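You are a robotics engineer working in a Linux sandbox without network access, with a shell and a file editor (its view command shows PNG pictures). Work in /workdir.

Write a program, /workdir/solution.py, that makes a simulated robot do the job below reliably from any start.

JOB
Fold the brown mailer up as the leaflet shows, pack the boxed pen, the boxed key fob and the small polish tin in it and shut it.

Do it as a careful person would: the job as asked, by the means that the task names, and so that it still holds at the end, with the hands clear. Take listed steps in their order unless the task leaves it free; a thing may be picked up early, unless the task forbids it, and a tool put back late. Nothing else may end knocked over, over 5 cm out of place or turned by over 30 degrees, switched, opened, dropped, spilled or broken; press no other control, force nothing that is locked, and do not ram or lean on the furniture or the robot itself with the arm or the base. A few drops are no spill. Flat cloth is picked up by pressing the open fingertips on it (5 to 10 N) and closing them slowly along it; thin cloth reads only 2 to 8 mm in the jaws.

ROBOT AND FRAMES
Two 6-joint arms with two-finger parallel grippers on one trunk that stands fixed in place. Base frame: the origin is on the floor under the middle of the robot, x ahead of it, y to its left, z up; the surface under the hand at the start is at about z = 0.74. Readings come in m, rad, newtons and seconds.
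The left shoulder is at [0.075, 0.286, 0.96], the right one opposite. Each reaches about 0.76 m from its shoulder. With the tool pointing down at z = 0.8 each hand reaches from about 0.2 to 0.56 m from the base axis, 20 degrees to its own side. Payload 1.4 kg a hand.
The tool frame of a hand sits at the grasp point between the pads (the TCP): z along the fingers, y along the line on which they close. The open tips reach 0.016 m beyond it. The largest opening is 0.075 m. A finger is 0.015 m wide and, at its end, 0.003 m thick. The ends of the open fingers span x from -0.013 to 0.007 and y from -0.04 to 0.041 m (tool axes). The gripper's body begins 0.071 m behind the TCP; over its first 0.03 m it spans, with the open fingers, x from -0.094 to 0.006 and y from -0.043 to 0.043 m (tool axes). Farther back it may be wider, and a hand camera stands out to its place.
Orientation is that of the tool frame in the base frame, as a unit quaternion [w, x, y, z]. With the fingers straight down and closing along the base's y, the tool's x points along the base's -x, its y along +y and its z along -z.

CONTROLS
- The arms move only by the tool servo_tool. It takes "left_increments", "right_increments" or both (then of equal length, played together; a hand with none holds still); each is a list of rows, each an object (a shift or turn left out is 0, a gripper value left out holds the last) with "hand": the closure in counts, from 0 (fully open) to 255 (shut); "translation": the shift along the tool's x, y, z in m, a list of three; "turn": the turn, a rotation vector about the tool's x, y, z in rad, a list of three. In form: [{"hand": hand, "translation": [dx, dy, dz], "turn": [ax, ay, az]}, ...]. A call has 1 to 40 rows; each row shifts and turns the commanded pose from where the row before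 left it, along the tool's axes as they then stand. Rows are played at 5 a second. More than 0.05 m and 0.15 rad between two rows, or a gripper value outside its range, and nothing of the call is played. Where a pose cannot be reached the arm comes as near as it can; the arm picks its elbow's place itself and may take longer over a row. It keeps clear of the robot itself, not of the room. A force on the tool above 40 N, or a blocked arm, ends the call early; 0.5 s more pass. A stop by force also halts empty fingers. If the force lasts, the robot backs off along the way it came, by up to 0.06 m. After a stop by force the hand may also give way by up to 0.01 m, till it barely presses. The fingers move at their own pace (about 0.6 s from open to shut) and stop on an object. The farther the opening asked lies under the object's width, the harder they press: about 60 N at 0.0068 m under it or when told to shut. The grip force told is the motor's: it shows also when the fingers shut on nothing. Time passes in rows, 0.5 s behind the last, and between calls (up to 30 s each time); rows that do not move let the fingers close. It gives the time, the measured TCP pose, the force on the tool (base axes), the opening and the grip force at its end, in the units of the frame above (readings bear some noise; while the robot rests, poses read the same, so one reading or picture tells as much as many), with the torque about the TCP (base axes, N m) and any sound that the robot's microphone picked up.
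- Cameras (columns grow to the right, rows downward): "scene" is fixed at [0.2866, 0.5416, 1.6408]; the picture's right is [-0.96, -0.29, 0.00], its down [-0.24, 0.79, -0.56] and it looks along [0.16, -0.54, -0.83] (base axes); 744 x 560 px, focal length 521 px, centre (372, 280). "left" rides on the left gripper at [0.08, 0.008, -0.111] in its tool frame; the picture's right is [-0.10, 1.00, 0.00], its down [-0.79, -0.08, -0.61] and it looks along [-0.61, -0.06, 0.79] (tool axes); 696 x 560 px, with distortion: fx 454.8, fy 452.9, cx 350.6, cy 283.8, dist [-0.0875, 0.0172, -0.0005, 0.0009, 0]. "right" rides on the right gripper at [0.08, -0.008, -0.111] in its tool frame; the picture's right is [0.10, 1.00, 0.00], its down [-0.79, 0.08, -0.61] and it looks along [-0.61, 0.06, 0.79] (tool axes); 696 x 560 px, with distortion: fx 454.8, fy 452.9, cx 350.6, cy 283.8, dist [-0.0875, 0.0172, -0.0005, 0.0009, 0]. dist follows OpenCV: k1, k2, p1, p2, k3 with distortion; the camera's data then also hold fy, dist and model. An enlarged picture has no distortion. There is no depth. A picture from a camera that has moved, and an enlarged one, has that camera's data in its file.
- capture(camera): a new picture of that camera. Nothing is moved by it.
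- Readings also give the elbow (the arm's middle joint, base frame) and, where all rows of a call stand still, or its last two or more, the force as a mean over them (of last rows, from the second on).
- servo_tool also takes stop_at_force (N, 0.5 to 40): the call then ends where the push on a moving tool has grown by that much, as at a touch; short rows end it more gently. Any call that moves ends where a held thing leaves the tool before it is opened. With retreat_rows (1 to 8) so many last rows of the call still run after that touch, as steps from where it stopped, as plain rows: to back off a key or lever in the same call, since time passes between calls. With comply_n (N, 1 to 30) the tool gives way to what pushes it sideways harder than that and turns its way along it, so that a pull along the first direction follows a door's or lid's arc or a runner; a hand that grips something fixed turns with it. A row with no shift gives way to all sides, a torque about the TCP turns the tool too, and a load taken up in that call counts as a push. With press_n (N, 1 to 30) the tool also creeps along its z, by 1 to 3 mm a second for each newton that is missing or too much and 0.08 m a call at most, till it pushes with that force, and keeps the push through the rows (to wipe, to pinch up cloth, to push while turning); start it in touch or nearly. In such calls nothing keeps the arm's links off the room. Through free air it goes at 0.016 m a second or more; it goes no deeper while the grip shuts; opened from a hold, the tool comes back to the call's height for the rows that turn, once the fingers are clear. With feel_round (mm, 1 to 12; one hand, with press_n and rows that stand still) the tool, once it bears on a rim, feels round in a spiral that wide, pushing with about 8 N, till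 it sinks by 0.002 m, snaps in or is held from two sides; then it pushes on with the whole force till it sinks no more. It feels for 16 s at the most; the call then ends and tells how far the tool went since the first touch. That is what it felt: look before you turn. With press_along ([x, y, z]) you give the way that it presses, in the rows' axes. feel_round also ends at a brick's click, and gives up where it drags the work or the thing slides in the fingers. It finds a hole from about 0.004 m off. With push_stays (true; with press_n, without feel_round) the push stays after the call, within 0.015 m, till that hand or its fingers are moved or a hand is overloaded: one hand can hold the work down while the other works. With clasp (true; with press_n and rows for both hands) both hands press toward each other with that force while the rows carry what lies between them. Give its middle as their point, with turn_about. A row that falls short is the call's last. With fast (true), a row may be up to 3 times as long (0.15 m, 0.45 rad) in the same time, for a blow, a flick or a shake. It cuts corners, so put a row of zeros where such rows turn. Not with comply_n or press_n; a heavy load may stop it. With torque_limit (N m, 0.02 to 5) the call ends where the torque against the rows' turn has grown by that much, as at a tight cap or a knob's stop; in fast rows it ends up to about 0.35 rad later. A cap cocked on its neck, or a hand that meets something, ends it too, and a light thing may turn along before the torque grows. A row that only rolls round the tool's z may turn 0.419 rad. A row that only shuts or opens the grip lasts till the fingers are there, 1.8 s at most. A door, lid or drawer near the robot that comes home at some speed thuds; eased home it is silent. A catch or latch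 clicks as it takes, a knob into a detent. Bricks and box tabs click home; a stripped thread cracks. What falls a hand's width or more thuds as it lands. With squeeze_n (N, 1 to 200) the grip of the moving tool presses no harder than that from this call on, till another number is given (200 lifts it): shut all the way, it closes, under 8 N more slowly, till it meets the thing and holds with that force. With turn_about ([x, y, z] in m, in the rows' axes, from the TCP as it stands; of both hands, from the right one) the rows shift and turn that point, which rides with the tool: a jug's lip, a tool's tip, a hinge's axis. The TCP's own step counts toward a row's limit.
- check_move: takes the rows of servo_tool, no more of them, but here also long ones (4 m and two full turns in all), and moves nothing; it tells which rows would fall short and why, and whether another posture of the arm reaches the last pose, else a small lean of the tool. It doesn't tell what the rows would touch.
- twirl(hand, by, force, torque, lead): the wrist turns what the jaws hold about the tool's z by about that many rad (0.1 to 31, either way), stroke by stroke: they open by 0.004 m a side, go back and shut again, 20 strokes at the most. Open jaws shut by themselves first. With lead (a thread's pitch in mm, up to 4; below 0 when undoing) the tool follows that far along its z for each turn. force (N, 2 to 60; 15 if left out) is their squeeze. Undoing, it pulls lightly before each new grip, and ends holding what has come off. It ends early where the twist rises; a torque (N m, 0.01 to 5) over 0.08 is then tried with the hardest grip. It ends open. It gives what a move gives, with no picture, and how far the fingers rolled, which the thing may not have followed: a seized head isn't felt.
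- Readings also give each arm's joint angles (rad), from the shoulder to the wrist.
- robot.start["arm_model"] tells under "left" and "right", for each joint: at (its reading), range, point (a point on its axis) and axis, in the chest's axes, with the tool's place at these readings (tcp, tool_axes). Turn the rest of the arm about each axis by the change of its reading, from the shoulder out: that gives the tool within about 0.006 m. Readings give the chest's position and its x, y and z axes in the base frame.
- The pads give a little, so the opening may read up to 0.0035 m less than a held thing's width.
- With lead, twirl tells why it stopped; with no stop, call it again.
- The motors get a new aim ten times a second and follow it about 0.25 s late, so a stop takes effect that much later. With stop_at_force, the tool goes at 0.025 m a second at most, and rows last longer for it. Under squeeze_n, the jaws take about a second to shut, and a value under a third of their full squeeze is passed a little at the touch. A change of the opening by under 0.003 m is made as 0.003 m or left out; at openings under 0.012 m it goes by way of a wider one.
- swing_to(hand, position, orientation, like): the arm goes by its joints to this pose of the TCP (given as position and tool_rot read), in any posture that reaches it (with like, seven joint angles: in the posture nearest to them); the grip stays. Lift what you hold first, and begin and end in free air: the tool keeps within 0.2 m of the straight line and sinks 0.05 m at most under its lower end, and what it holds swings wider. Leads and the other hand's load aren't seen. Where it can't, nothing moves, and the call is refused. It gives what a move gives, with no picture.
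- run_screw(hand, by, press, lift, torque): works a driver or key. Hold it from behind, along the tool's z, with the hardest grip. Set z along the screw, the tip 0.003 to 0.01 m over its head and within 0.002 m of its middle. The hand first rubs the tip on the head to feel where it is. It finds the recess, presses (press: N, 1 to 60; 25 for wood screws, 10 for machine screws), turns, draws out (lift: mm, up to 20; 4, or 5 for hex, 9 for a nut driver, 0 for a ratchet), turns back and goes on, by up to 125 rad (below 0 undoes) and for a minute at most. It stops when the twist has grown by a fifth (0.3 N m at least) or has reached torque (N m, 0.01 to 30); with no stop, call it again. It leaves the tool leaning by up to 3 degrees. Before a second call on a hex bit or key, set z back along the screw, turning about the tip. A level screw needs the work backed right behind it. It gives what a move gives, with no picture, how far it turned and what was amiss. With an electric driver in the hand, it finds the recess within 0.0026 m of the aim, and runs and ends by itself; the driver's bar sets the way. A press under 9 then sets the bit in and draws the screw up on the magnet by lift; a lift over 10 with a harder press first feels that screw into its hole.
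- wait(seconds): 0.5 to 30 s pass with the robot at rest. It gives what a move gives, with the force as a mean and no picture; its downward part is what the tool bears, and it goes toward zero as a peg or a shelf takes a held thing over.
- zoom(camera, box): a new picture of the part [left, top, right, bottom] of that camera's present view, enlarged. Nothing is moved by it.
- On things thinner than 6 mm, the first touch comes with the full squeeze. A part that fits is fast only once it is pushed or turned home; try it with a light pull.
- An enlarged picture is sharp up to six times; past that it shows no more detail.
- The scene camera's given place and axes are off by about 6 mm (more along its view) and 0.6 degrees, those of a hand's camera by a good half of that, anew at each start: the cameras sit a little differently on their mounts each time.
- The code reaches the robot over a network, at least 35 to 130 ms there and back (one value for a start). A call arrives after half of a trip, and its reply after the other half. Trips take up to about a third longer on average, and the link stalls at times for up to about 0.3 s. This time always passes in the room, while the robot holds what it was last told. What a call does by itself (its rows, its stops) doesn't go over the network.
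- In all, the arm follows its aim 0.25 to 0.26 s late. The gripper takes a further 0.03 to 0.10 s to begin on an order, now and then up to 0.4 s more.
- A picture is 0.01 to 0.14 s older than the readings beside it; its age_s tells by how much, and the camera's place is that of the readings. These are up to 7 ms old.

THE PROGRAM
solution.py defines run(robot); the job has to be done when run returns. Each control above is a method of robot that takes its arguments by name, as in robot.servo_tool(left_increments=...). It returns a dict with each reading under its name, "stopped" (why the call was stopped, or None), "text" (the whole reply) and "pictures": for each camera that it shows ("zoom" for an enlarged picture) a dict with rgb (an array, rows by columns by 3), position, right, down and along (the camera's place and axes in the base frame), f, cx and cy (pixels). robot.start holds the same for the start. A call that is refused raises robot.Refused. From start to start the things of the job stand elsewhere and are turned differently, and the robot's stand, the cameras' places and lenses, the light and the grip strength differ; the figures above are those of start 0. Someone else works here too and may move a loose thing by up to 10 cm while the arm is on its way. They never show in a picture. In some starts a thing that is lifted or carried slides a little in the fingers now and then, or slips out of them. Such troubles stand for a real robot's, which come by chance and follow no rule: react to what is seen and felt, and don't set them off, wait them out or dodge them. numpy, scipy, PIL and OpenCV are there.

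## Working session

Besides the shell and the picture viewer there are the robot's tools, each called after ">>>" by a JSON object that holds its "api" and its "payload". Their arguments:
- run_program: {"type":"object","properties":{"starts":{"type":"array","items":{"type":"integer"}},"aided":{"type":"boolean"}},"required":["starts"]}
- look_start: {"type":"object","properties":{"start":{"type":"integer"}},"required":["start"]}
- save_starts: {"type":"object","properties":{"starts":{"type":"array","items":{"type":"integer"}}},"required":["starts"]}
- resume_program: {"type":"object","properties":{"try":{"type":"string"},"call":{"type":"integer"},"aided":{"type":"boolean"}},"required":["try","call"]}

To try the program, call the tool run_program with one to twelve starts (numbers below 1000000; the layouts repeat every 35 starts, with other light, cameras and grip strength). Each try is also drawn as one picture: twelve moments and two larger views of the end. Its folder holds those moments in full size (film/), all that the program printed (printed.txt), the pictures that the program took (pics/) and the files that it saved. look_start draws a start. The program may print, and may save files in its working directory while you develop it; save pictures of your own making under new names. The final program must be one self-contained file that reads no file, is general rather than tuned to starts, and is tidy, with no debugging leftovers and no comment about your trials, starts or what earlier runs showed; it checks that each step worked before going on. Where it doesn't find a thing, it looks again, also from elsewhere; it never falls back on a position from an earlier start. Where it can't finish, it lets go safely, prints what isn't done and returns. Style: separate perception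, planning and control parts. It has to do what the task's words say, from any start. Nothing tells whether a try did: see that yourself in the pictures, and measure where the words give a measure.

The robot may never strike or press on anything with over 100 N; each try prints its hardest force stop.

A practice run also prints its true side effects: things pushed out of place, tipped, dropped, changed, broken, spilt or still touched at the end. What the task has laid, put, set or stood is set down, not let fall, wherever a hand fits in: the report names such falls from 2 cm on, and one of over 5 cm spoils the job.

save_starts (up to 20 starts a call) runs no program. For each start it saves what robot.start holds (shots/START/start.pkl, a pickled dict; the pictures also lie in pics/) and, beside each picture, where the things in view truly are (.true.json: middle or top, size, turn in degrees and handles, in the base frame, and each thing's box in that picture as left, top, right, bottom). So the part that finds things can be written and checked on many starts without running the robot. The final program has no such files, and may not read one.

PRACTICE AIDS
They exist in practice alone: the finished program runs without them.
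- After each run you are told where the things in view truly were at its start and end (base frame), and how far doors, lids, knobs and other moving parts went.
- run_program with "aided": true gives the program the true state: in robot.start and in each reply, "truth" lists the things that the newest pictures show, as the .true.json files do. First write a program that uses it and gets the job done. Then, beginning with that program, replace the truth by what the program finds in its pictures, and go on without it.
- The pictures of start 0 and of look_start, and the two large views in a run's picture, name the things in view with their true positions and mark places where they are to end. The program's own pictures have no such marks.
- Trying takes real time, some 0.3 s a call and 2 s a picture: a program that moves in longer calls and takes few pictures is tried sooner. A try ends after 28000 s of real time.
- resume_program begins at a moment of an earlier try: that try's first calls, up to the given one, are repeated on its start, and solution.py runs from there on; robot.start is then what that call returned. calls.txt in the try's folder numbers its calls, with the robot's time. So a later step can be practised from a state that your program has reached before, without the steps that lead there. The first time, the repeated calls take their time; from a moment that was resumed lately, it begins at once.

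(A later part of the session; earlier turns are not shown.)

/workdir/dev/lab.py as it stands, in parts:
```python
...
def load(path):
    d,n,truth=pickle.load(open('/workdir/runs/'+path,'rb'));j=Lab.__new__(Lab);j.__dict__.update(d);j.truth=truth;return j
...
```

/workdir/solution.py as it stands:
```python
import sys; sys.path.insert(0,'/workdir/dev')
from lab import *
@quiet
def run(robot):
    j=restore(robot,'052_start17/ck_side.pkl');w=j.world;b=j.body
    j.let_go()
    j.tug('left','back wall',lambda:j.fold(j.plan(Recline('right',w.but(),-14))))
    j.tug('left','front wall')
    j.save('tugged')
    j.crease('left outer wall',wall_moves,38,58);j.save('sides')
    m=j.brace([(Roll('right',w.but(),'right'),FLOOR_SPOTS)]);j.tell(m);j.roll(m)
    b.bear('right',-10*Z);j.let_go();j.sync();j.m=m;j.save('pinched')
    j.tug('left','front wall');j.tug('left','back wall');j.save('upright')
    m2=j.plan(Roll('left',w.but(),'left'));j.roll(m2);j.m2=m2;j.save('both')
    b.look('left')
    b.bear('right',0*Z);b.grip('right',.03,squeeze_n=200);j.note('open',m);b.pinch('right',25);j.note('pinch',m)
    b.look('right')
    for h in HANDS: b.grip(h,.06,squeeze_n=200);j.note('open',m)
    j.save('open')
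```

```bash
cd /workdir; ls start0/pics pics runs | head -120; ls runs/067_start17 runs/067_start17/pics; cat runs/067_start17/log.txt | cut -c1-170 | tail -50; ls runs/067_start17/; tail -30 runs/067_start17/printed.txt
```

```text
pics:
all.png
leaf.png
m.png
rect.png
s17.png
s5.png
s9.png
top.png

runs:
002_start0
004_start0
005_start17
006_start17
007_start17
007_start5
007_start9
008_start17
009_start17
010_start17
011_start17
012_start17
013_start5
014_start5
015_start5
016_start5
017_start5
018_start5
019_start5
020_start5
021_start5
022_start5
023_start5
024_start5
025_start17
026_start17
027_start17
028_start17
029_start17
030_start17
031_start17
032_start17
033_start17
034_start17
035_start17
036_start17
037_start17
038_start17
039_start17
040_start17
041_start17
042_start17
043_start17
044_start17
045_start17
046_start17
047_start17
048_start17
049_start17
050_start17
051_start17
052_start17
053_start17
054_start17
055_start17
056_start17
057_start17
058_start17
059_start17
060_start17
061_start17
062_start17
063_start17
064_start17
065_start17
066_start17
067_start17

start0/pics:
000_left.json
000_left.png
000_right.json
000_right.png
000_scene.json
000_scene.png
runs/067_start17:
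calls.txt
ck_both.pkl
ck_open.pkl
ck_pinched.pkl
ck_sides.pkl
ck_tugged.pkl
ck_upright.pkl
film
film.png
log.txt
pics
printed.txt
solution.py

runs/067_start17/pics:
407_scene.json
407_scene.png
429_left.json
429_left.png
430_scene.json
430_scene.png
439_left.json
439_left.png
440_scene.json
440_scene.png
458_left.json
458_left.png
459_scene.json
459_scene.png
471_left.json
471_left.png
472_scene.json
472_scene.png
485_left.json
485_left.png
486_scene.json
486_scene.png
510_left.json
510_left.png
511_scene.json
511_scene.png
540_scene.json
540_scene.png
549_left.json
549_left.png
550_scene.json
550_scene.png
560_left.json
560_left.png
561_scene.json
561_scene.png
576_left.json
576_left.png
580_right.json
580_right.png
  stage 449 760s [-4.2  1.4  0.3] F[-0.4 -1.5 -0.9] k1.2 (0.431 0.157 0.741 y9 t0) FW=84 BW=76 LFE=89 LBE=81 LOW=35 LWT=22 LIW=7 RFE=86 RBE=80 ROW=42 RWT~18
  stage 450 761s [-4.6  1.7  0.6] F[-0.4 -1.9 -2. ] k1.3 (0.431 0.157 0.741 y9 t0) FW=84 BW=76 LFE=89 LBE=81 LOW=50 LWT=22 LIW=7 RFE=86 RBE=80 ROW=42 RWT~18
  stage 451 763s [-4.  -0.2  1.1] F[-0.3 -1.5 -1.7] k1.5 (0.431 0.157 0.741 y9 t0) FW=84 BW=76 LFE=89 LBE=82 LOW=66 LWT=22 LIW=7 RFE=86 RBE=80 ROW=42 RWT~18
  stage 452 765s [-0.6 -2.2  2.2] F[-0.5 -0.7 -0.6] k1.4 (0.431 0.157 0.741 y9 t0) FW=84 BW=74 LFE=89 LBE=87 LOW=82 LWT=21 LIW=7 RFE=86 RBE=80 ROW~42 RWT~18
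  stage 453 766s [ 1.1 -2.5  2.1] F[-0.8 -0.9 -1.6] k1.1 (0.431 0.157 0.741 y9 t0) FW=84 BW=74 LFE=90 LBE=92 LOW=90 LWT=24 LIW=9 RFE=86 RBE=80 ROW~42 RWT~18
  settled 455 768s [ 2.  -1.9  0.3] F[-0.5 -0.8 -1.7] k1.0 (0.431 0.157 0.741 y9 t0) FW=84 BW=74 LFE=90 LBE=92 LOW=90 LWT=24 LIW=9 RFE=86 RBE=80 ROW~42 RWT~18
  off 457 772s [-1.6  2.   0.1] F[-0.7 -0.8 -1.1] k1.0 (0.431 0.157 0.741 y9 t0) FW=84 BW=74 LFE=89 LBE=81 LOW=46 LWT=12 RFE=86 RBE=80 ROW=42 RWT~18
CK sides 459
Press left  0 z [ 2.1 -0.4 -9.8] x [-9.2 -3.4 -1.9] spot [-10.  30.   3.] f0.00 0.69
Roll right right outer wall 228 z [ 3.4 -0.  -9.4] x [-9.4  0.  -3.4] spot [   0. -231.    0.] f0.00 
  in 472 800s [-0.5 -2.6  2.3] F[-0.5  0.2  0.1] k1.0 (0.431 0.158 0.741 y9 t0) FW=84 BW=74 L~-2 LFE=89 LBE=81 LOW=46 LWT=12 RFE=86 RBE~80 ROW=47 RWT=18
  stage 473 802s [0.3 4.2 4.6] F[ 0.3  0.2 -1.2] k1.0 (0.431 0.158 0.741 y9 t0) FW=84 BW=74 L~-3 LFE=89 LBE=81 LOW=46 LWT=12 RFE~86 RBE=82 ROW=69 RWT=20 RIW=2
  stage 474 804s [ 0.6 -0.9  2.5] F[-0.4  0.5  0.1] k0.5 (0.431 0.158 0.741 y9 t0) FW=84 BW=73 L~-2 LFE=89 LBE=81 LOW=46 LWT~12 RFE=89 RBE=88 ROW=87 RWT=23 RIW=3
  stage 475 806s [-0.5  0.7  1.3] F[-0.   0.8 -0.8] k0.6 (0.431 0.158 0.741 y9 t0) FW=84 BW=73 L~-2 LFE=89 LBE=81 LOW=46 LWT~12 RFE=90 RBE=94 ROW=90 RWT=36 RIW=9
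  stage 476 807s [-0.4 -1.2  5.4] F[ 0.5  0.8 -2.4] k0.6 (0.431 0.158 0.741 y9 t0) FW=84 BW=73 L~-2 LFE=89 LBE=81 LOW=46 LWT~12 RFE=90 RBE=97 ROW=90 RWT=51 RIW=13
  stage 477 809s [-0.1 -0.1  2.8] F[-0.7 -0.5 -1. ] k1.0 (0.431 0.158 0.741 y9 t0) FW=84 BW=73 L~-2 LFE=89 LBE=81 LOW=46 LWT~12 RFE=90 RBE=98 ROW=90 RWT=55 RIW=39
  stage 478 811s [ 0.4 -2.8  3.9] F[-0.8 -0.5 -2.5] k1.2 (0.431 0.158 0.741 y9 t0) FW=84 BW=73 L~-2 LFE=89 LBE=81 LOW=46 LWT~12 RFE=92 RBE=94 ROW=90 RWT=39 RIW=82
  stage 479 812s [ 1.5  4.8 14.9] F[ 0.7 -2.5 -4.6] k1.3 (0.431 0.158 0.741 y9 t0) FW=84 BW=73 L~-2 LFE=89 LBE=81 LOW=46 LWT~12 RFE=90 RBE=92 ROW=90 RWT=34 RIW=93
  settled 481 814s [ 2.   2.4 14.4] F[ 0.5 -2.9 -2.1] k1.8 (0.431 0.158 0.741 y9 t0) FW=84 BW=73 L~-2 LFE=89 LBE=81 LOW=46 LWT~12 RFE=89 RBE=89 ROW=89 RWT=33 RIW=97
  astride 482 815s [ 7.4 12.  14.3] F[ 0.  -2.  -1.2] k1.8 (0.431 0.158 0.741 y9 t0) FW=84 BW=73 L~-2 LFE=89 LBE=81 LOW=46 LWT~12 RFE=89 RBE=89 ROW=89 RWT=32 RIW=98
  pinch 0.0441 483 818s [10.  14.7 14.8] F[-0.3 -1.2 -2.4] k1.8 (0.431 0.158 0.741 y9 t0) FW=84 BW=74 L~-3 LFE=89 LBE=81 LOW=46 LWT~12 RFE=90 RBE=89 ROW=89 RWT=28 RIW=109
CK pinched 487
Tug left front wall 92 z [  0.   0. -10.] x [-10.  -0.   0.] spot [-107.   126.     1.5] f0.00 
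  grasp 0.0025 490 831s [-2.   0.4 -0.2] F[-0.5  0.2 -0.5] k1.0 (0.431 0.158 0.741 y9 t0) FW=84 BW=78 L~-2 LFE=89 LBE=81 LOW=45 LWT=12 RFE=90 RBE=89 ROW=90 RWT=37 RIW=113
  drawn 492 835s [-1.6  0.2 -0.8] F[  2.9  -1.  -11.9] k1.0 (0.431 0.158 0.741 y9 t0) FW=91 BW=79 L~-2 LFE=89 LBE=81 LOW=45 LWT=12 RFE=90 RBE=90 ROW=90 RWT=42 RIW=115
  off 497 839s [-1.   0.7 -1.7] F[-0.3  0.3  0.3] k1.0 (0.432 0.158 0.741 y9 t0) FW~85 BW=81 L~-2 LFE=89 LBE=81 LOW=45 LWT=12 RFE=90 RBE=90 ROW=90 RWT=53 RIW=121
Tug left back wall 92 z [ 7.7  0.  -6.4] x [-6.4  0.  -7.7] spot [107.  126.    1.5] f0.00 
  grasp 0.0023 501 849s [-2.6  0.4  1.6] F[ 2.   1.2 -2.3] k1.0 (0.431 0.159 0.741 y9 t0) FW~86 BW=82 L~-2 LFE=89 LBE=90 LOW=45 LWT=12 RFE=90 RBE=90 ROW=90 RWT=60 RIW=120
  drawn 503 853s [ 5.  -1.2  6. ] F[-5.3  1.  -8.3] k1.0 (0.431 0.159 0.741 y10 t0) FW~86 BW=82 L~-2 LFE=89 LBE=90 LOW=45 LWT=12 RFE=90 RBE=90 ROW=90 RWT=60 RIW=120
  off 508 857s [1.9 1.5 1.5] F[-1.  -0.1 -0.1] k1.0 (0.431 0.159 0.741 y10 t0) FW~86 BW~83 L~-3 LFE=89 LBE=81 LOW=45 LWT=12 RFE=90 RBE=90 ROW=90 RWT=60 RIW=119
CK upright 508
Roll left left outer wall 228 z [ 2.6  0.  -9.7] x [-9.7 -0.  -2.6] spot [  0. 231.   0.] f0.00 
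  in 513 868s [-1.2  4.4 -1.3] F[-0.2 -0.8  0.7] k1.0 (0.431 0.159 0.741 y10 t0) FW=86 BW=82 LFE~89 LBE~81 LOW=49 LWT=12 RFE=90 RBE=90 ROW=90 RWT=60 RIW=119
  stage 514 870s [-0.9  1.5 -1.1] F[-0.3 -0.7  0.5] k1.0 (0.431 0.159 0.742 y10 t0) FW~86 BW=82 L~-2 LFE~89 LBE~81 LOW=70 LWT=13 LIW=2 RFE=90 RBE=90 ROW=90 RWT=60 RIW=119
  stage 515 872s [-0.5 -1.4  2.5] F[ 0.4 -1.1 -1.9] k1.4 (0.431 0.159 0.741 y10 t0) FW~85 BW=82 L~-2 LFE~89 LBE~81 LOW=87 LWT=15 LIW=3 RFE=90 RBE=90 ROW=90 RWT=60 RIW=119
  stage 516 873s [-1.3 -1.7  1.3] F[ 0.5 -1.8 -5.1] k1.3 (0.431 0.159 0.741 y10 t0) FW~85 BW~82 L~-3 LFE=90 LBE=90 LOW=90 LWT=27 LIW=10 RFE=90 RBE=90 ROW=90 RWT=60 RIW=11
  stage 517 875s [-1.1 -2.6  1.4] F[ 0.1 -0.6 -3.6] k1.2 (0.431 0.159 0.741 y10 t0) FW~85 BW~82 L~-3 LFE=90 LBE=90 LOW=90 LWT=50 LIW=13 RFE=90 RBE=90 ROW=90 RWT=60 RIW=11
  stage 518 876s [-1.1 -3.2  0.5] F[ 0.1  0.6 -3.2] k1.2 (0.431 0.159 0.741 y10 t0) FW~85 BW~82 L~-3 LFE=90 LBE=90 LOW=90 LWT=68 LIW=21 RFE=90 RBE=90 ROW=90 RWT=61 RIW=11
  stage 519 878s [-0.7 -2.1  1. ] F[-0.4  0.8 -3.4] k1.3 (0.431 0.159 0.741 y10 t0) FW~85 BW~83 L~-2 LFE=90 LBE=90 LOW=90 LWT=69 LIW=47 RFE=90 RBE=90 ROW=90 RWT=61 RIW=11
  stage 520 880s [-0.4  1.9 -0.3] F[-0.9  1.  -2.2] k1.4 (0.431 0.159 0.741 y10 t0) FW~86 BW~83 LFE=90 LBE=90 LOW=90 LWT=69 LIW=78 RFE=90 RBE=90 ROW=90 RWT=61 RIW=119
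  settled 520 880s [-0.4  1.9 -0.3] F[-0.9  1.  -2.2] k1.3 (0.431 0.159 0.741 y10 t0) FW~86 BW~83 LFE=90 LBE=90 LOW=90 LWT=69 LIW=78 RFE=90 RBE=90 ROW=90 RWT=61 RIW=119
  astride 521 881s [1.2 0.3 4.5] F[ 0.6  0.7 -3.4] k1.3 (0.431 0.159 0.741 y10 t0) FW~86 BW~83 LFE=90 LBE=90 LOW=90 LWT=68 LIW=78 RFE=90 RBE=90 ROW=90 RWT=61 RIW=119
  pinch 0.0087 522 886s [ 1.4 -0.6  2.4] F[-0.6 -0.5 -1.4] k1.3 (0.431 0.159 0.741 y10 t0) FW~86 BW~83 LFE=90 LBE=90 LOW=90 LWT=69 LIW=111 RFE=90 RBE=90 ROW=90 RWT=61 RIW
CK both 522
  open 525 889s [9.4 0.7 7.5] F[ 1.   1.4 -8.3] k1.8 (0.431 0.159 0.741 y10 t0) FW~85 BW~83 LFE=90 LBE=90 LOW=90 LWT=69 LIW=111 RFE=90 RBE=90 ROW=90 RWT=53 RIW=112
  pinch 526 892s [9.7 0.7 7.5] F[ 1.   1.4 -8.3] k1.8 (0.431 0.159 0.742 y10 t0) FW~86 BW~83 L~-2 LFE=90 LBE=90 LOW=90 LWT=69 LIW=111 RFE=90 RBE=90 ROW=90 RWT=58 RIW=122
  open 528 894s [9.7 0.6 7.4] F[ 1.   1.4 -8.2] k1.8 (0.431 0.159 0.742 y10 t0) FW~86 BW~83 L~-2 LFE=89 LBE=89 LOW=88 LWT=58 LIW=95 RFE=90 RBE=90 ROW=90 RWT=58 RIW=121
  open 529 896s [10.   0.7  7.5] F[ 1.   1.4 -8.2] k1.8 (0.431 0.159 0.741 y10 t0) FW~86 BW~82 LFE=89 LBE=89 LOW=88 LWT=58 LIW=95 RFE=89 RBE=89 ROW=88 RWT=48 RIW=102
CK open 529
real 370
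calls.txt
ck_both.pkl
ck_open.pkl
ck_pinched.pkl
ck_sides.pkl
ck_tugged.pkl
ck_upright.pkl
film
film.png
log.txt
pics
printed.txt
solution.py
```

View /workdir/pics/leaf.png

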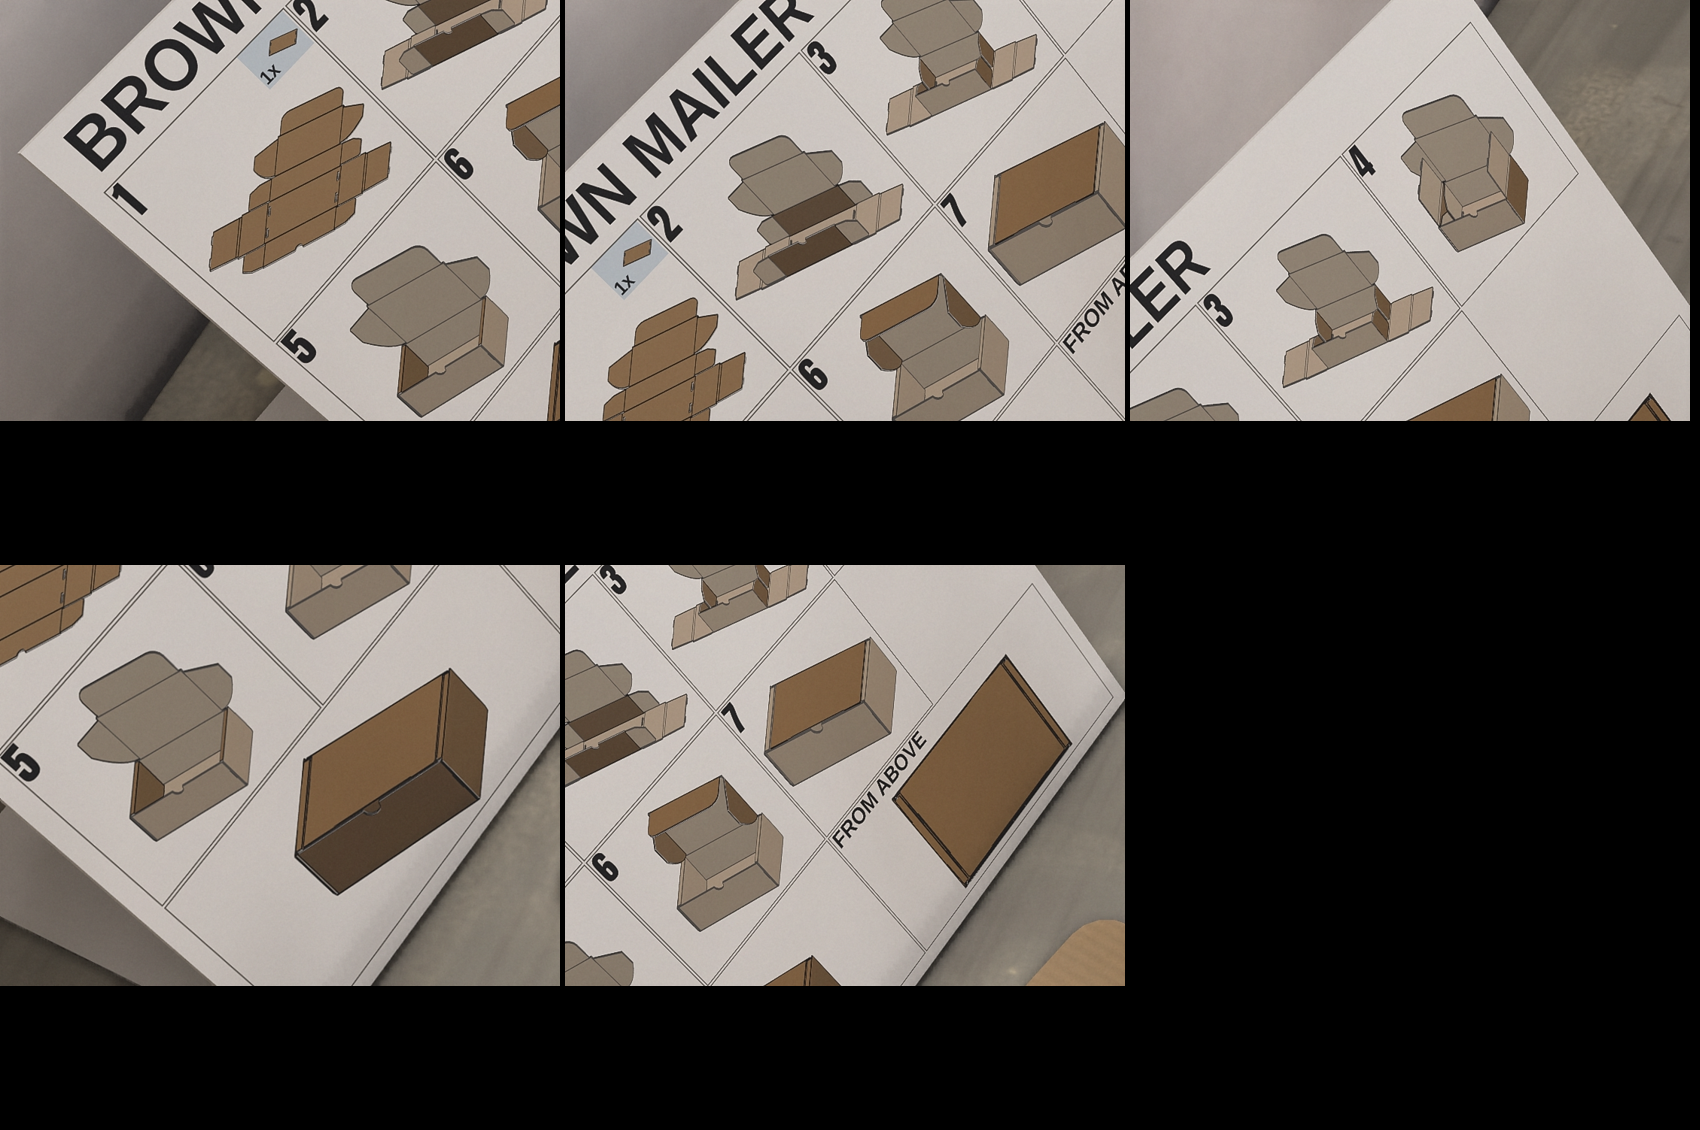

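View /workdir/runs/067_start17/pics/576_left.png

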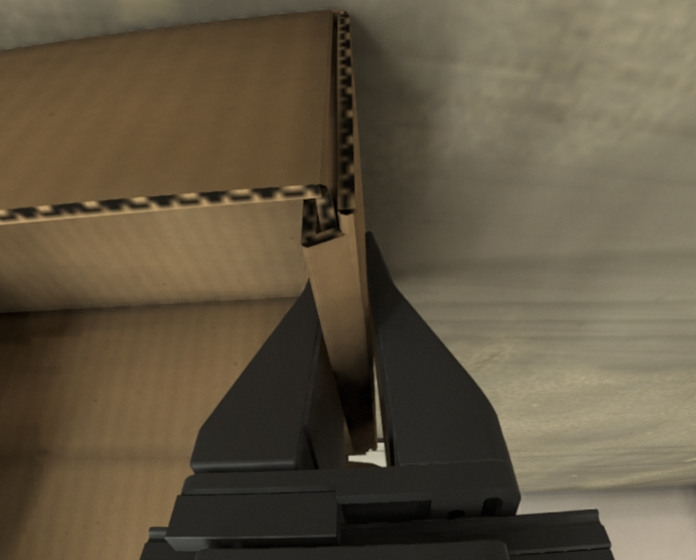

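```bash
cd /workdir; cat shots/0/pics/000_scene.true.json | python3 -c "
import json,sys
d=json.load(sys.stdin)
for t in (d if isinstance(d,list) else d.get('things',d)): print(json.dumps(t)[:420])
"
```

```text
{"name": "brown mailer", "centre": [0.336, 0.153, 0.741], "size": [0.206, 0.123, 0.003], "yaw": -107.0, "tilt": 0, "foot_top_z": [0.74, 0.743], "box": [348, 322, 463, 445]}
{"name": "boxed pen", "centre": [0.417, -0.327, 0.766], "size": [0.034, 0.14, 0.016], "yaw": 64.0, "tilt": 0, "foot_top_z": [0.758, 0.774], "box": [400, 168, 436, 196]}
{"name": "brown mailer inside", "top": [0.34, 0.152, 0.743], "size": [0.162, 0.096], "yaw": -107.0}
{"name": "boxed key fob", "centre": [0.432, -0.252, 0.766], "size": [0.036, 0.07, 0.016], "yaw": 64.0, "tilt": 0, "foot_top_z": [0.758, 0.774], "box": [396, 189, 430, 217]}
{"name": "small polish tin", "centre": [0.545, -0.316, 0.766], "size": [0.048, 0.048, 0.016], "yaw": 64.0, "tilt": 0, "foot_top_z": [0.758, 0.774], "box": [362, 164, 383, 183]}
{"name": "brown mailer right front ear", "centre": [0.208, 0.058, 0.741], "handles": [[0.206, 0.036, 0.741]], "moves": "turns", "axis": [-0.96, 0.29, 0.0], "pivot": [0.214, 0.086, 0.741], "now": -0.0, "shut_open": [90.0, 0.0], "box": [464, 335, 502, 373]}
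{"name": "brown mailer right outer wall", "centre": [0.296, 0.02, 0.741], "moves": "turns", "axis": [-0.96, 0.29, 0.0], "pivot": [0.307, 0.054, 0.741], "now": 0.0, "shut_open": [90.0, 0.0], "box": [408, 297, 481, 354]}
{"name": "brown mailer right wall top", "centre": [0.285, -0.017, 0.741], "moves": "turns", "axis": [-0.96, 0.29, 0.0], "pivot": [0.286, -0.014, 0.741], "now": 0.0, "shut_open": [90.0, 0.0], "box": [427, 296, 480, 325]}
{"name": "brown mailer front wall", "centre": [0.244, 0.181, 0.741], "moves": "turns", "axis": [0.29, 0.96, 0.0], "pivot": [0.278, 0.171, 0.741], "now": 0.0, "shut_open": [90.0, 0.0], "box": [408, 355, 496, 467]}
{"name": "brown mailer right inner wall", "centre": [0.274, -0.054, 0.741], "handles": [[0.266, -0.08, 0.741]], "moves": "turns", "axis": [-0.96, 0.29, 0.0], "pivot": [0.284, -0.02, 0.741], "now": 0.0, "shut_open": [90.0, 0.0], "box": [429, 286, 494, 324]}
{"name": "brown mailer right back ear", "centre": [0.391, 0.003, 0.741], "handles": [[0.381, -0.016, 0.741]], "moves": "turns", "axis": [-0.96, 0.29, 0.0], "pivot": [0.401, 0.029, 0.741], "now": 0.0, "shut_open": [90.0, 0.0], "box": [378, 291, 419, 323]}
{"name": "brown mailer back wall", "centre": [0.429, 0.125, 0.741], "moves": "turns", "axis": [-0.29, -0.96, 0.0], "pivot": [0.395, 0.135, 0.741], "now": -0.0, "shut_open": [90.0, 0.0], "box": [317, 307, 407, 405]}
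{"name": "brown mailer left front ear", "centre": [0.281, 0.303, 0.741], "handles": [[0.291, 0.323, 0.741]], "moves": "turns", "axis": [0.96, -0.29, 0.0], "pivot": [0.272, 0.277, 0.741], "now": -0.0, "shut_open": [90.0, 0.0], "box": [393, 444, 442, 491]}
{"name": "brown mailer right lid wing", "centre": [0.487, -0.016, 0.741], "handles": [[0.491, -0.046, 0.741]], "moves": "turns", "axis": [-0.96, 0.29, 0.0], "pivot": [0.493, 0.01, 0.741], "now": 0.0, "shut_open": [90.0, 0.0], "box": [330, 268, 377, 309]}
{"name": "brown mailer left outer wall", "centre": [0.376, 0.286, 0.741], "moves": "turns", "axis": [0.96, -0.29, 0.0], "pivot": [0.366, 0.252, 0.741], "now": 0.0, "shut_open": [90.0, 0.0], "box": [323, 407, 406, 482]}
{"name": "brown mailer lid", "centre": [0.521, 0.098, 0.741], "moves": "turns", "axis": [-0.29, -0.96, 0.0], "pivot": [0.463, 0.115, 0.741], "now": -0.0, "shut_open": [90.0, 0.0], "box": [269, 282, 375, 381]}
```

```bash
cd /workdir/runs; for r in 05[3-9]* 06*; do echo "== $r"; grep -h -E "ROW[=~](8[5-9]|9[0-9]|1[0-9][0-9])" $r/log.txt | grep RIW | sed -E 's/\([^)]*\)//; s/L[FB]E[=~][0-9]+ //g; s/\[[^]]*\] F/F/; s/ k[0-9.]+//; s/ [0-9]+ [0-9]+s//; s/RFE.[0-9]+ RBE.[0-9]+//' | cut -c1-90 | awk 'NR<=13'; done | head -170
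```

```text
== 053_start17
  stage F[ 0.   0.5 -1.1]  FW=88 BW=81 L=7  ROW=90 RWT=24 RIW=4
  stage F[ 1.6  1.6 -2. ]  FW=88 BW=81 L=7  ROW=90 RWT=42 RIW=12
  stage F[ 0.2  0.6 -1.9]  FW=88 BW=81 L=7  ROW=90 RWT=52 RIW=24
  stage F[-0.5 -0.1 -1.1]  FW=88 BW=81 L=7  ROW=89 RWT=70 RIW=35
  stage F[ 1.8  0.9 -3.9]  FW=88 BW=81 L=7  ROW=90 RWT=73 RIW=51
== 054_start17
  stage F[-0.3  0.4 -0.1]  FW=92 BW=70 L~9  ROW=86 RWT=25 RIW=4
  stage F[ 0.5  1.3 -1.5]  FW=92 BW=70 L~9  ROW=90 RWT=35 RIW=9
  stage F[-0.2  0.7 -1.4]  FW=92 BW=70 L~9  ROW=90 RWT=53 RIW=13
  stage F[ 0.1  0.2 -2.7]  FW=92 BW=70 L~9  ROW=90 RWT=51 RIW=43
  stage F[ 1.8  0.5 -7.7]  FW=92 BW=70 L~9  ROW=91 RWT=38 RIW=73
  stage F[ 1.2 -3.3 -5.8]  FW=91 BW=70 L~9  ROW=91 RWT=29 RIW=92
  settled F[ 3.2 -4.6 -9.3]  FW=91 BW=70 L~9  ROW=91 RWT=26 RIW=98
  astride F[ 0.7 -2.1 -1.4]  FW=91 BW=70 L~9  ROW=90 RWT=26 RIW=96
  pinch 0.0511 F[ 1.4 -0.6 -4.7]  FW=91 BW=71 L~9  ROW=90 RWT=21 RIW=106
  open F[ 0.9 -0.8 -4.2]  FW=92 BW=71 L~9  ROW=89 RWT=30 RIW=91
== 055_start17
  stage F[ 0.1  0.5 -1.1]  FW=92 BW=74 L~8  ROW=86 RWT=25 RIW=4
  stage F[ 0.4  1.  -1.2]  FW=92 BW=74 L~8  ROW=90 RWT=35 RIW=9
  stage F[ 0.5  0.9 -2.4]  FW=92 BW=74 L~8  ROW=90 RWT=53 RIW=13
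  stage F[ 0.6  0.3 -3.2]  FW=92 BW=75 L~8  ROW=90 RWT=61 RIW=30
  stage F[ 1.1  0.3 -6.3]  FW=91 BW=74 L~8  ROW=91 RWT=46 RIW=72
  stage F[ 1.1 -2.7 -4.8]  FW=91 BW=75 L~8  ROW=91 RWT=40 RIW=91
  settled F[ 1.1 -4.2 -4.2]  FW=91 BW=75 L~8  ROW=90 RWT=37 RIW=98
  astride F[ 1.1 -0.8 -2.3]  FW=91 BW=75 L=8  ROW=90 RWT=37 RIW=94
  pinch 0.0378 F[ 1.3 -0.2 -4.4]  FW=91 BW=76 L=8  ROW=90 RWT=34 RIW=109
  open F[ 1.1 -0.3 -4.2]  FW=91 BW=76 L=8  ROW=89 RWT=37 RIW=97
  rolled   FW=91 BW=76 L=8  ROW=88 RWT=40 RIW=89
== 056_start17
== 057_start17
== 058_start17
== 059_start17
  stage F[-0.2  0.2 -1.1]  FW=92 BW=83 L~7  ROW=86 RWT=26 RIW=4
  stage F[ 0.8  1.2 -2.1]  FW=92 BW=83 L~7  ROW=90 RWT=36 RIW=9
  stage F[ 0.5  0.7 -2.1]  FW=92 BW=83 L~7  ROW=90 RWT=56 RIW=12
  stage F[ 0.5  0.1 -2.8]  FW=92 BW=83 L~7  ROW=90 RWT=67 RIW=22
  stage F[  6.3   1.9 -15.5]  FW=92 BW=83 L~7  ROW=90 RWT=67 RIW=25
  stage F[  8.8  -0.9 -18.1]  FW=92 BW=83 L~7  ROW=90 RWT=66 RIW=27
  settled F[-4.2 -1.   7.7]  FW=91 BW=83 L=8  ROW=90 RWT=70 RIW=107
  astride F[ 0.8  0.3 -2. ]  FW=91 BW=83 L=8  ROW=88 RWT=61 RIW=89
  pinch 0.0086 F[ 2.6  1.7 -4.3]  FW=91 BW=83 L=8  ROW=90 RWT=63 RIW=117
  open F[ 1.8  1.9 -3.2]  FW=91 BW=83 L=8  ROW=89 RWT=60 RIW=107
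== 060_start17
== 061_start17
  stage F[-0.6 -0.  -2.9]  FW~85 BW~91 L~-2  ROW=85 RWT=80 RIW=38
  stage F[-1.2 -1.9  1.2]  FW~85 BW~91 L~-2  ROW=87 RWT=71 RIW=70
  settled F[-1.5 -0.8  1.1]  FW~85 BW~91 L~-2  ROW=87 RWT=72 RIW=70
  astride F[ 0.1 -0.8 -0.9]  FW~85 BW~91 L~-2  ROW=87 RWT=72 RIW=68
  pinch 0.0142 F[-0.6  0.5 -1. ]  FW~85 BW~91 L~-2  ROW=90 RWT=72 RIW=102
  down 8 0.0123 F[-0.7  0.2 -8.4]  FW~85 BW~91 L~-2  ROW=90 RWT=70 RIW=106
  down 16 0.0111 F[ -2.7  -1.3 -10.4]  FW=85 BW~91 L~-3  ROW=90 RWT=69 RIW=109
  down 24 0.0107 F[ -1.9  -1.  -18.9]  FW=85 BW~91 L~-3  ROW=90 RWT=69 RIW=109
  open F[-0.2 -0.6 -4. ]  FW=84 BW=91  ROW=89 RWT=68 RIW=98
  off   FW~83 BW=91 L~-2  ROW=88 RWT=64 RIW=89
== 062_start17
  left F[ -0.7  -0.8 -15.1]  FW~85 BW~91 L~-2  ROW=87 RWT=72 RIW=68
  left F[ -1.4  -0.6 -14.4]  FW~85 BW~91  ROW=87 RWT=72 RIW=68
  left F[ -2.   -0.9 -13.9]  FW~86 BW~91 L~-2  ROW=87 RWT=72 RIW=68
  closer F[ -2.9  -0.3 -12.8]  FW~85 BW~91 L~-2  ROW=87 RWT=72 RIW=67
  pinch 0.0137 F[ 0.6  0.9 -1.7]  FW~85 BW~91 L~-2  ROW=90 RWT=71 RIW=103
  pinch 0.0088 F[ 0.8  1.2 -2.1]  FW~85 BW~91 L~-2  ROW=90 RWT=69 RIW=111
  pinch 0.0085 F[ 0.8  1.2 -2.1]  FW~85 BW~91 L~-2  ROW=90 RWT=69 RIW=111
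  open F[ 0.5 -0.3  0.5]  FW=84 BW~91 L~-2  ROW=89 RWT=67 RIW=96
  off   FW=84 BW~91 L~-2  ROW=89 RWT=65 RIW=89
== 063_start17
  pinch 0.0087 F[-0.5  0.8 -1.2]  FW=85 BW~91  ROW=90 RWT=69 RIW=111
  left off   FW=85 BW~91  ROW=90 RWT=69 RIW=111
  at F[ 0.9 -0.5 -1.5]  FW=85 BW=91 L=-2  ROW=90 RWT=69 RIW=111
  push 3 F[0.1 2.1 1.3]  FW=87 BW=91 L=-2  ROW=90 RWT=69 RIW=111
        FW=87 BW=91 L=-2  ROW=90 RWT=69 RIW=111
  push 6 F[ 2.5 -0.2  1.5]  FW=89 BW=91 L=-2  ROW=90 RWT=68 RIW=112
        FW=89 BW=91 L=-2  ROW=90 RWT=68 RIW=112
  push 10 F[3.4 0.1 0.6]  FW=91 BW=91 L=-2  ROW=90 RWT=68 RIW=112
        FW=91 BW=91 L=-2  ROW=90 RWT=68 RIW=112
  push 14 F[4.2 0.4 0.4]  FW=91 BW=91 L=-2  ROW=90 RWT=68 RIW=112
        FW=91 BW=91 L=-2  ROW=90 RWT=68 RIW=112
  looser 0.0159 F[-0.9 -0.5  0.2]  FW=91 BW=82  ROW=90 RWT=67 RIW=107
  pinch 0.0087 F[ 0.5 -0.1 -3.6]  FW=86 BW=83  ROW=90 RWT=67 RIW=112
== 064_start17
  stage F[ 0.1  0.7 -0.9]  FW~85 BW~79 L~-2  ROW=90 RWT=30 RIW=6
  stage F[ 1.5  1.  -4.8]  FW~85 BW~79 L~-2  ROW=90 RWT=44 RIW=12
  stage F[ 0.1  0.  -2.2]  FW~85 BW~79 L~-2  ROW=90 RWT=62 RIW=25
  stage F[-0.7 -0.5 -2. ]  FW=84 BW~79 L~-2  ROW=90 RWT=64 RIW=51
  stage F[ 0.  -1.7 -2.2]  FW=84 BW~79 L~-2  ROW=90 RWT=58 RIW=80
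  settled F[-0.3 -1.  -2. ]  FW=84 BW~79 L~-2  ROW=88 RWT=57 RIW=83
  back F[ 0.3 -0.4 -1.6]  FW=84 BW~79 L~-2  ROW=86 RWT=52 RIW=68
  hard F[ -0.7  -0.9 -24.8]  FW~85 BW~80 L~-3  ROW=86 RWT=52 RIW=68
  drawn 0.044 F[  0.3  -3.6 -26.5]  FW~88 BW~82  ROW=86 RWT=52 RIW=68
  drawn 0.036 F[  0.8  -5.8 -27.5]  FW~92 BW~86  ROW=85 RWT=52 RIW=68
  drawn 0.025 F[  0.9  -5.2 -27.1]  FW=91 BW~80  ROW=85 RWT=52 RIW=68
  closer F[  2.3  -4.8 -26.7]  FW=91 BW~80  ROW=85 RWT=52 RIW=68
  on F[-0.6 -2.1  0.9]  FW=91 BW~80  ROW=88 RWT=37 RIW=102
== 065_start17
  stage F[-0.2  0.3 -1.3]  BW=29 ROW=92 RWT=35 RIW=7
  settled F[-0.7 -0.4 -0.4]  BW=29 ROW=93 RWT=34 RIW=7
  stage F[ 0.1  0.4 -0.6]  BW=29 ROW=86 RWT=24 RIW=2
  stage F[ 1.1  1.1 -2. ]  BW=29 ROW=96 RWT=29 RIW=4
  stage F[ 0.3  0.2 -3.9]  BW=29 ROW=107 RWT=30 RIW=5
  stage F[-0.5 -0.8 -0.6]  BW=29 ROW=122 RWT=32 RIW=5
  stage F[ 0.6 -2.1 -2.8]  BW=28 ROW=131 RWT=38 RIW=5
  stage F[ 1.1 -4.5 -4.6]  BW=23 ROW=132 RWT=64 RIW=7
  settled F[ 1.7 -7.4 -6.3]  BW=22 ROW=131 RWT=85 RIW=5
  astride F[ 1.  -2.5 -3.4]  BW=22 ROW=133 RWT=79 RIW=5
  w 0.0393 F[ 1.6 -4.4 -3.6]  BW=22 ROW=130 RWT=87 RIW=5
== 066_start17
  back F[ 0.3 -0.4 -1.5]  FW=84 BW~79  ROW=86 RWT=52 RIW=68
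  up F[ 1.2 -1.6 -1.9]  FW=84 BW=79 L~-2  ROW~87 RWT=52 RIW=68
  above F[ 0.2 -3.6 -2.4]  FW=84 BW=79 L~-2  ROW~87 RWT=52 RIW=68
  on F[ -0.1  -3.8 -10.7]  FW=84 BW=83 L~-2  ROW~86 RWT=52 RIW=68
  hard F[  1.1  -4.5 -26.6]  FW=80 BW=90 L~-2  ROW~86 RWT=52 RIW=68
  sq5 0.0143 F[  2.7  -6.3 -27.5]  FW=91 BW=80  ROW=85 RWT=52 RIW=68
  sq8 0.0000 F[  3.7  -4.5 -28. ]  FW=91 BW=80  ROW=85 RWT=52 RIW=68
  on F[-0.1 -1.9 -1.3]  FW=91 BW=80  ROW=88 RWT=36 RIW=104
  astride F[ 0.9 -0.6 -1.8]  FW=91 BW=80  ROW=88 RWT=39 RIW=101
  pinch 0.0186 F[-0.2  0.3 -1.5]  FW=91 BW=81  ROW=90 RWT=45 RIW=122
  pinch 0.0090 F[ 0.8  1.5 -1.7]  FW=91 BW=81  ROW=90 RWT=55 RIW=123
  open F[ 0.8  0.1 -0.3]  FW=91 BW=82  ROW=90 RWT=50 RIW=114
== 067_start17
  stage F[-0.4  0.5  0.1]  FW=84 BW=73 L~-2 LOW=46 LWT~12  ROW=87 RWT=23 RIW=3
  stage F[-0.   0.8 -0.8]  FW=84 BW=73 L~-2 LOW=46 LWT~12  ROW=90 RWT=36 RIW=9
  stage F[ 0.5  0.8 -2.4]  FW=84 BW=73 L~-2 LOW=46 LWT~12  ROW=90 RWT=51 RIW=13
  stage F[-0.7 -0.5 -1. ]  FW=84 BW=73 L~-2 LOW=46 LWT~12  ROW=90 RWT=55 RIW=39
  stage F[-0.8 -0.5 -2.5]  FW=84 BW=73 L~-2 LOW=46 LWT~12  ROW=90 RWT=39 RIW=82
  stage F[ 0.7 -2.5 -4.6]  FW=84 BW=73 L~-2 LOW=46 LWT~12  ROW=90 RWT=34 RIW=93
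  settled F[ 0.5 -2.9 -2.1]  FW=84 BW=73 L~-2 LOW=46 LWT~12  ROW=89 RWT=33 RIW=97
  astride F[ 0.  -2.  -1.2]  FW=84 BW=73 L~-2 LOW=46 LWT~12  ROW=89 RWT=32 RIW=98
  pinch 0.0441 F[-0.3 -1.2 -2.4]  FW=84 BW=74 L~-3 LOW=46 LWT~12  ROW=89 RWT=28 RIW=109
  grasp 0.0025 F[-0.5  0.2 -0.5]  FW=84 BW=78 L~-2 LOW=45 LWT=12  ROW=90 RWT=37 RIW=113
  drawn F[  2.9  -1.  -11.9]  FW=91 BW=79 L~-2 LOW=45 LWT=12  ROW=90 RWT=42 RIW=115
  off F[-0.3  0.3  0.3]  FW~85 BW=81 L~-2 LOW=45 LWT=12  ROW=90 RWT=53 RIW=121
  grasp 0.0023 F[ 2.   1.2 -2.3]  FW~86 BW=82 L~-2 LOW=45 LWT=12  ROW=90 RWT=60 RIW=120
```

```bash
cd /workdir/runs; for r in 055* 062* 063* 066*; do echo "== $r"; tail -12 $r/log.txt | cut -c1-200; done; cat 066*/solution.py | tail -22; tail -12 062*/printed.txt | cut -c1-400;
```

```text
== 055_start17
  stage 377 657s [1.5 0.8 6. ] F[ 0.6  0.3 -3.2] k0.9 (0.432 0.152 0.741 y6 t0) FW=92 BW=75 L~8 LFE=81 LBE=81 RFE=90 RBE=98 ROW=90 RWT=61 RIW=30
  stage 378 658s [2.  0.3 6.4] F[ 1.1  0.3 -6.3] k1.2 (0.432 0.152 0.741 y6 t0) FW=91 BW=74 L~8 LFE=81 LBE=81 RFE=98 RBE=95 ROW=91 RWT=46 RIW=72
  stage 379 660s [ 3.6  8.9 10.2] F[ 1.1 -2.7 -4.8] k1.4 (0.432 0.152 0.741 y6 t0) FW=91 BW=75 L~8 LFE=81 LBE=81 RFE=98 RBE=94 ROW=91 RWT=40 RIW=91
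  settled 381 662s [3.7 6.2 6.6] F[ 1.1 -4.2 -4.2] k1.8 (0.432 0.152 0.741 y6 t0) FW=91 BW=75 L~8 LFE=81 LBE=81 RFE=97 RBE=93 ROW=90 RWT=37 RIW=98
  astride 383 663s [ 5.3 11.6 13.6] F[ 1.1 -0.8 -2.3] k1.8 (0.432 0.152 0.741 y6 t0) FW=91 BW=75 L=8 LFE=81 LBE=81 RFE=90 RBE=92 ROW=90 RWT=37 RIW=94
  pinch 0.0378 384 668s [ 7.8 11.9 13.8] F[ 1.3 -0.2 -4.4] k1.8 (0.432 0.152 0.741 y6 t0) FW=91 BW=76 L=8 LFE=82 LBE=81 RFE=90 RBE=90 ROW=90 RWT=34 RIW=109
  open 385 670s [ 8.3 12.6 13.1] F[ 1.1 -0.3 -4.2] k1.8 (0.432 0.152 0.741 y6 t0) FW=91 BW=76 L=8 LFE=82 LBE=81 RFE=90 RBE=89 ROW=89 RWT=37 RIW=97
  rolled 388 672s  (0.431 0.151 0.742 y6 t0) FW=91 BW=76 L=8 LFE~81 LBE=81 RFE=90 RBE=89 ROW=88 RWT=40 RIW=89
CK roll 388
  free 392 675s  (0.432 0.151 0.741 y6 t0) FW=84 BW~77 L~5 LFE=82 LBE=81 RFE=87 RBE=82 ROW=66 RWT=32 RIW=68
CK free 392
real 59
== 062_start17
right_tool_rot: [0.22, -0.165, 0.961, 0.035]
right_force: [-1.9, -2.0, 4.5]
right_mean force: [-0.91, -1.18, 3.53]
right_ft_torque: [0.09, -0.08, -0.04]
right_width: 0.0137
right_grip_force: 6.3
right_joint angles: [0
  pinch 0.0088 399 702s [2.8 0.5 4.1] F[ 0.8  1.2 -2.1] k1.4 (0.458 0.145 0.741 y20 t0) FW~85 BW~91 L~-2 LFE=76 LBE=79 RFE=90 RBE=90 ROW=90 RWT=69 RIW=111
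  pinch 0.0085 401 704s [2.9 0.5 4.1] F[ 0.8  1.2 -2.1] k1.4 (0.458 0.145 0.741 y20 t0) FW~85 BW~91 L~-2 LFE=76 LBE=79 RFE=90 RBE=90 ROW=90 RWT=69 RIW=111
  open 402 706s [ 0.6  2.3 -0.9] F[ 0.5 -0.3  0.5] k1.4 (0.458 0.145 0.741 y20 t0) FW=84 BW~91 L~-2 LFE=76 LBE=79 RFE=90 RBE=90 ROW=89 RWT=67 RIW=96
  off 405 708s  (0.458 0.144 0.742 y20 t0) FW=84 BW~91 L~-2 LFE=76 LBE=79 RFE=89 RBE~90 ROW=89 RWT=65 RIW=89
real 30
== 063_start17
  push 6 402 710s [6.3 0.7 4.6] F[ 2.5 -0.2  1.5] k1.0 (0.460 0.146 0.742 y19 t0) FW=89 BW=91 L=-2 LFE=80 LBE=81 RFE=90 RBE=90 ROW=90 RWT=68 RIW=112
      403 710s  (0.460 0.146 0.742 y19 t0) FW=89 BW=91 L=-2 LFE=80 LBE=81 RFE=90 RBE=90 ROW=90 RWT=68 RIW=112
  push 10 404 711s [15.1  7.2  8.6] F[3.4 0.1 0.6] k1.0 (0.467 0.151 0.743 y19 t1) FW=91 BW=91 L=-2 LFE=80 LBE=81 RFE=90 RBE=90 ROW=90 RWT=68 RIW=112
      405 711s  (0.467 0.151 0.743 y19 t1) FW=91 BW=91 L=-2 LFE=80 LBE=81 RFE=90 RBE=90 ROW=90 RWT=68 RIW=112
  push 14 406 712s [25.2 10.9 17.1] F[4.2 0.4 0.4] k1.0 (0.478 0.158 0.747 y18 t3) FW=91 BW=91 L=-2 LFE=80 LBE=81 RFE=90 RBE=90 ROW=90 RWT=68 RIW=112
      407 712s  (0.478 0.158 0.747 y18 t3) FW=91 BW=91 L=-2 LFE=80 LBE=81 RFE=90 RBE=90 ROW=90 RWT=68 RIW=112
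CK pushed 407
  looser 0.0159 409 714s [11.   3.2  5.1] F[-0.9 -0.5  0.2] k1.4 (0.478 0.153 0.741 y13 t0) FW=91 BW=82 LFE=80 LBE=81 RFE=90 RBE=90 ROW=90 RWT=67 RIW=107
  pinch 0.0087 410 717s [9.4 2.8 4. ] F[ 0.5 -0.1 -3.6] k1.4 (0.467 0.152 0.742 y19 t0) FW=86 BW=83 LFE=80 LBE=81 RFE=90 RBE=90 ROW=90 RWT=67 RIW=112
  open 411 718s [6.5 4.1 3.4] F[-0.2 -0.5  0.3] k1.4 (0.468 0.146 0.741 y19 t0) FW=85 BW=83 LFE=80 LBE=81 RFE=89 RBE=89 ROW=89 RWT=63 RIW=95
  off 414 720s  (0.445 0.116 0.769 y16 t11) FW=85 BW=83 LFE=80 LBE=81 RFE=89 RBE=89 ROW=87 RWT=54 RIW=86
real 59
== 066_start17
  above 409 699s [ 0.3  0.5 -0.2] F[ 0.2 -3.6 -2.4] k0.0 (0.458 0.144 0.741 y20 t0) FW=84 BW=79 L~-2 LFE=80 LBE=81 RFE=89 RBE=88 ROW~87 RWT=52 RIW=68
  on 412 702s [-4.1 -0.1  0.4] F[ -0.1  -3.8 -10.7] k0.0 (0.458 0.144 0.742 y20 t0) FW=84 BW=83 L~-2 LFE=80 LBE=81 RFE=89 RBE=89 ROW~86 RWT=52 RIW=68
  hard 413 703s [-14.1   0.   -3.2] F[  1.1  -4.5 -26.6] k0.0 (0.458 0.144 0.742 y20 t0) FW=80 BW=90 L~-2 LFE=80 LBE=80 RFE=88 RBE=89 ROW~86 RWT=52 RIW=68
  sq5 0.0143 415 710s [-27.2   2.6  -6.5] F[  2.7  -6.3 -27.5] k0.0 (0.458 0.144 0.742 y20 t0) FW=91 BW=80 LFE=78 LBE=78 RFE~89 RBE=88 ROW=85 RWT=52 RIW=68
  sq8 0.0000 417 713s [-29.    2.7  -6.4] F[  3.7  -4.5 -28. ] k0.0 (0.458 0.144 0.742 y20 t0) FW=91 BW=80 LFE=78 LBE=78 RFE~89 RBE=88 ROW=85 RWT=52 RIW=68
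CK drawn 418
  on 419 714s [-0.3  0.   0.6] F[-0.1 -1.9 -1.3] k1.2 (0.458 0.144 0.741 y20 t0) FW=91 BW=80 LFE=78 LBE=78 RFE~89 RBE=89 ROW=88 RWT=36 RIW=104
  astride 420 716s [2.  4.  7.4] F[ 0.9 -0.6 -1.8] k1.2 (0.458 0.144 0.741 y20 t0) FW=91 BW=80 LFE=79 LBE=78 RFE~89 RBE=89 ROW=88 RWT=39 RIW=101
  pinch 0.0186 421 721s [2.3 3.9 3.4] F[-0.2  0.3 -1.5] k1.2 (0.458 0.144 0.741 y20 t0) FW=91 BW=81 LFE=79 LBE=78 RFE~89 RBE=90 ROW=90 RWT=45 RIW=122
  pinch 0.0090 422 723s [1.9 2.  3.1] F[ 0.8  1.5 -1.7] k1.2 (0.458 0.144 0.741 y20 t0) FW=91 BW=81 LFE=79 LBE=78 RFE~89 RBE=90 ROW=90 RWT=55 RIW=123
  open 424 725s [1.4 3.9 2.6] F[ 0.8  0.1 -0.3] k1.2 (0.458 0.144 0.742 y20 t0) FW=91 BW=82 LFE=79 LBE=78 RFE=90 RBE=90 ROW=90 RWT=50 RIW=114
real 45
def run(robot):
    j=restore(robot,'064_start17/ck_rolled.pkl');w=j.world;b=j.body;m=j.m;h=j.h
    a=j.arms['right'];l=j.arms['left'];u=w.place[:3,0]
    back=np.linspace(228,205,5)
    b.follow('right',[m.at(m.loaded(x)) for x in back],[m.push(x)*.4 for x in back]);j.note('back',m)
    b.bear('left',0*Z);b.go('left',shift(Z*.012)@l.goal);b.grip('left',OPEN);b.look('scene');j.note('up',h)
    t=j.spy.truth;F=w.but(folds={n:t[n]['now'] for n in ('front wall','back wall','left front ear','left back ear')}).frames()
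    f,k=apply(F['left front ear'],[-.1273,.1323,.0015]),apply(F['left back ear'],[.1273,.1323,.0015]);print(np.linalg.norm(f-k))
    mid=(f+k)/2;mid[2]=max(f[2],k[2])
    T=pose(h.turn,mid)@shift(-np.array([-.024,0,-.006]))
    b.go('left',shift(Z*.008)@T);b.settle('left',.0015,3);j.note('above',h);b.look('left')
    b.go('left',T,step=.003);b.bear('left',-10*Z);j.note('on',h);b.bear('left',-25*Z);j.note('hard',h)
    b.follow('left',[l.goal]*10,l.load,width=0,squeeze_n=5);b.look('scene');j.note('sq5 %.4f'%l.width,h)
    b.follow('left',[l.goal]*6,l.load,width=0,squeeze_n=8);b.look('scene');j.note('sq8 %.4f'%l.width,h)
    b.look('left')
    j.save('drawn')
    b.follow('right',[m.at(m.loaded(x)) for x in back[::-1]],[m.push(x) for x in back[::-1]]);j.note('on',m)
    b.go('right',m.astride(),step=.005);j.note('astride',m)
    b.follow('right',[a.goal]*8,width=0,squeeze_n=10);j.note('pinch %.4f'%a.width,m)
    b.follow('right',[a.goal]*8,width=0,squeeze_n=25);j.note('pinch %.4f'%a.width,m)
    b.look('right')
    b.grip('right',.06,squeeze_n=200);j.note('open',m)
```

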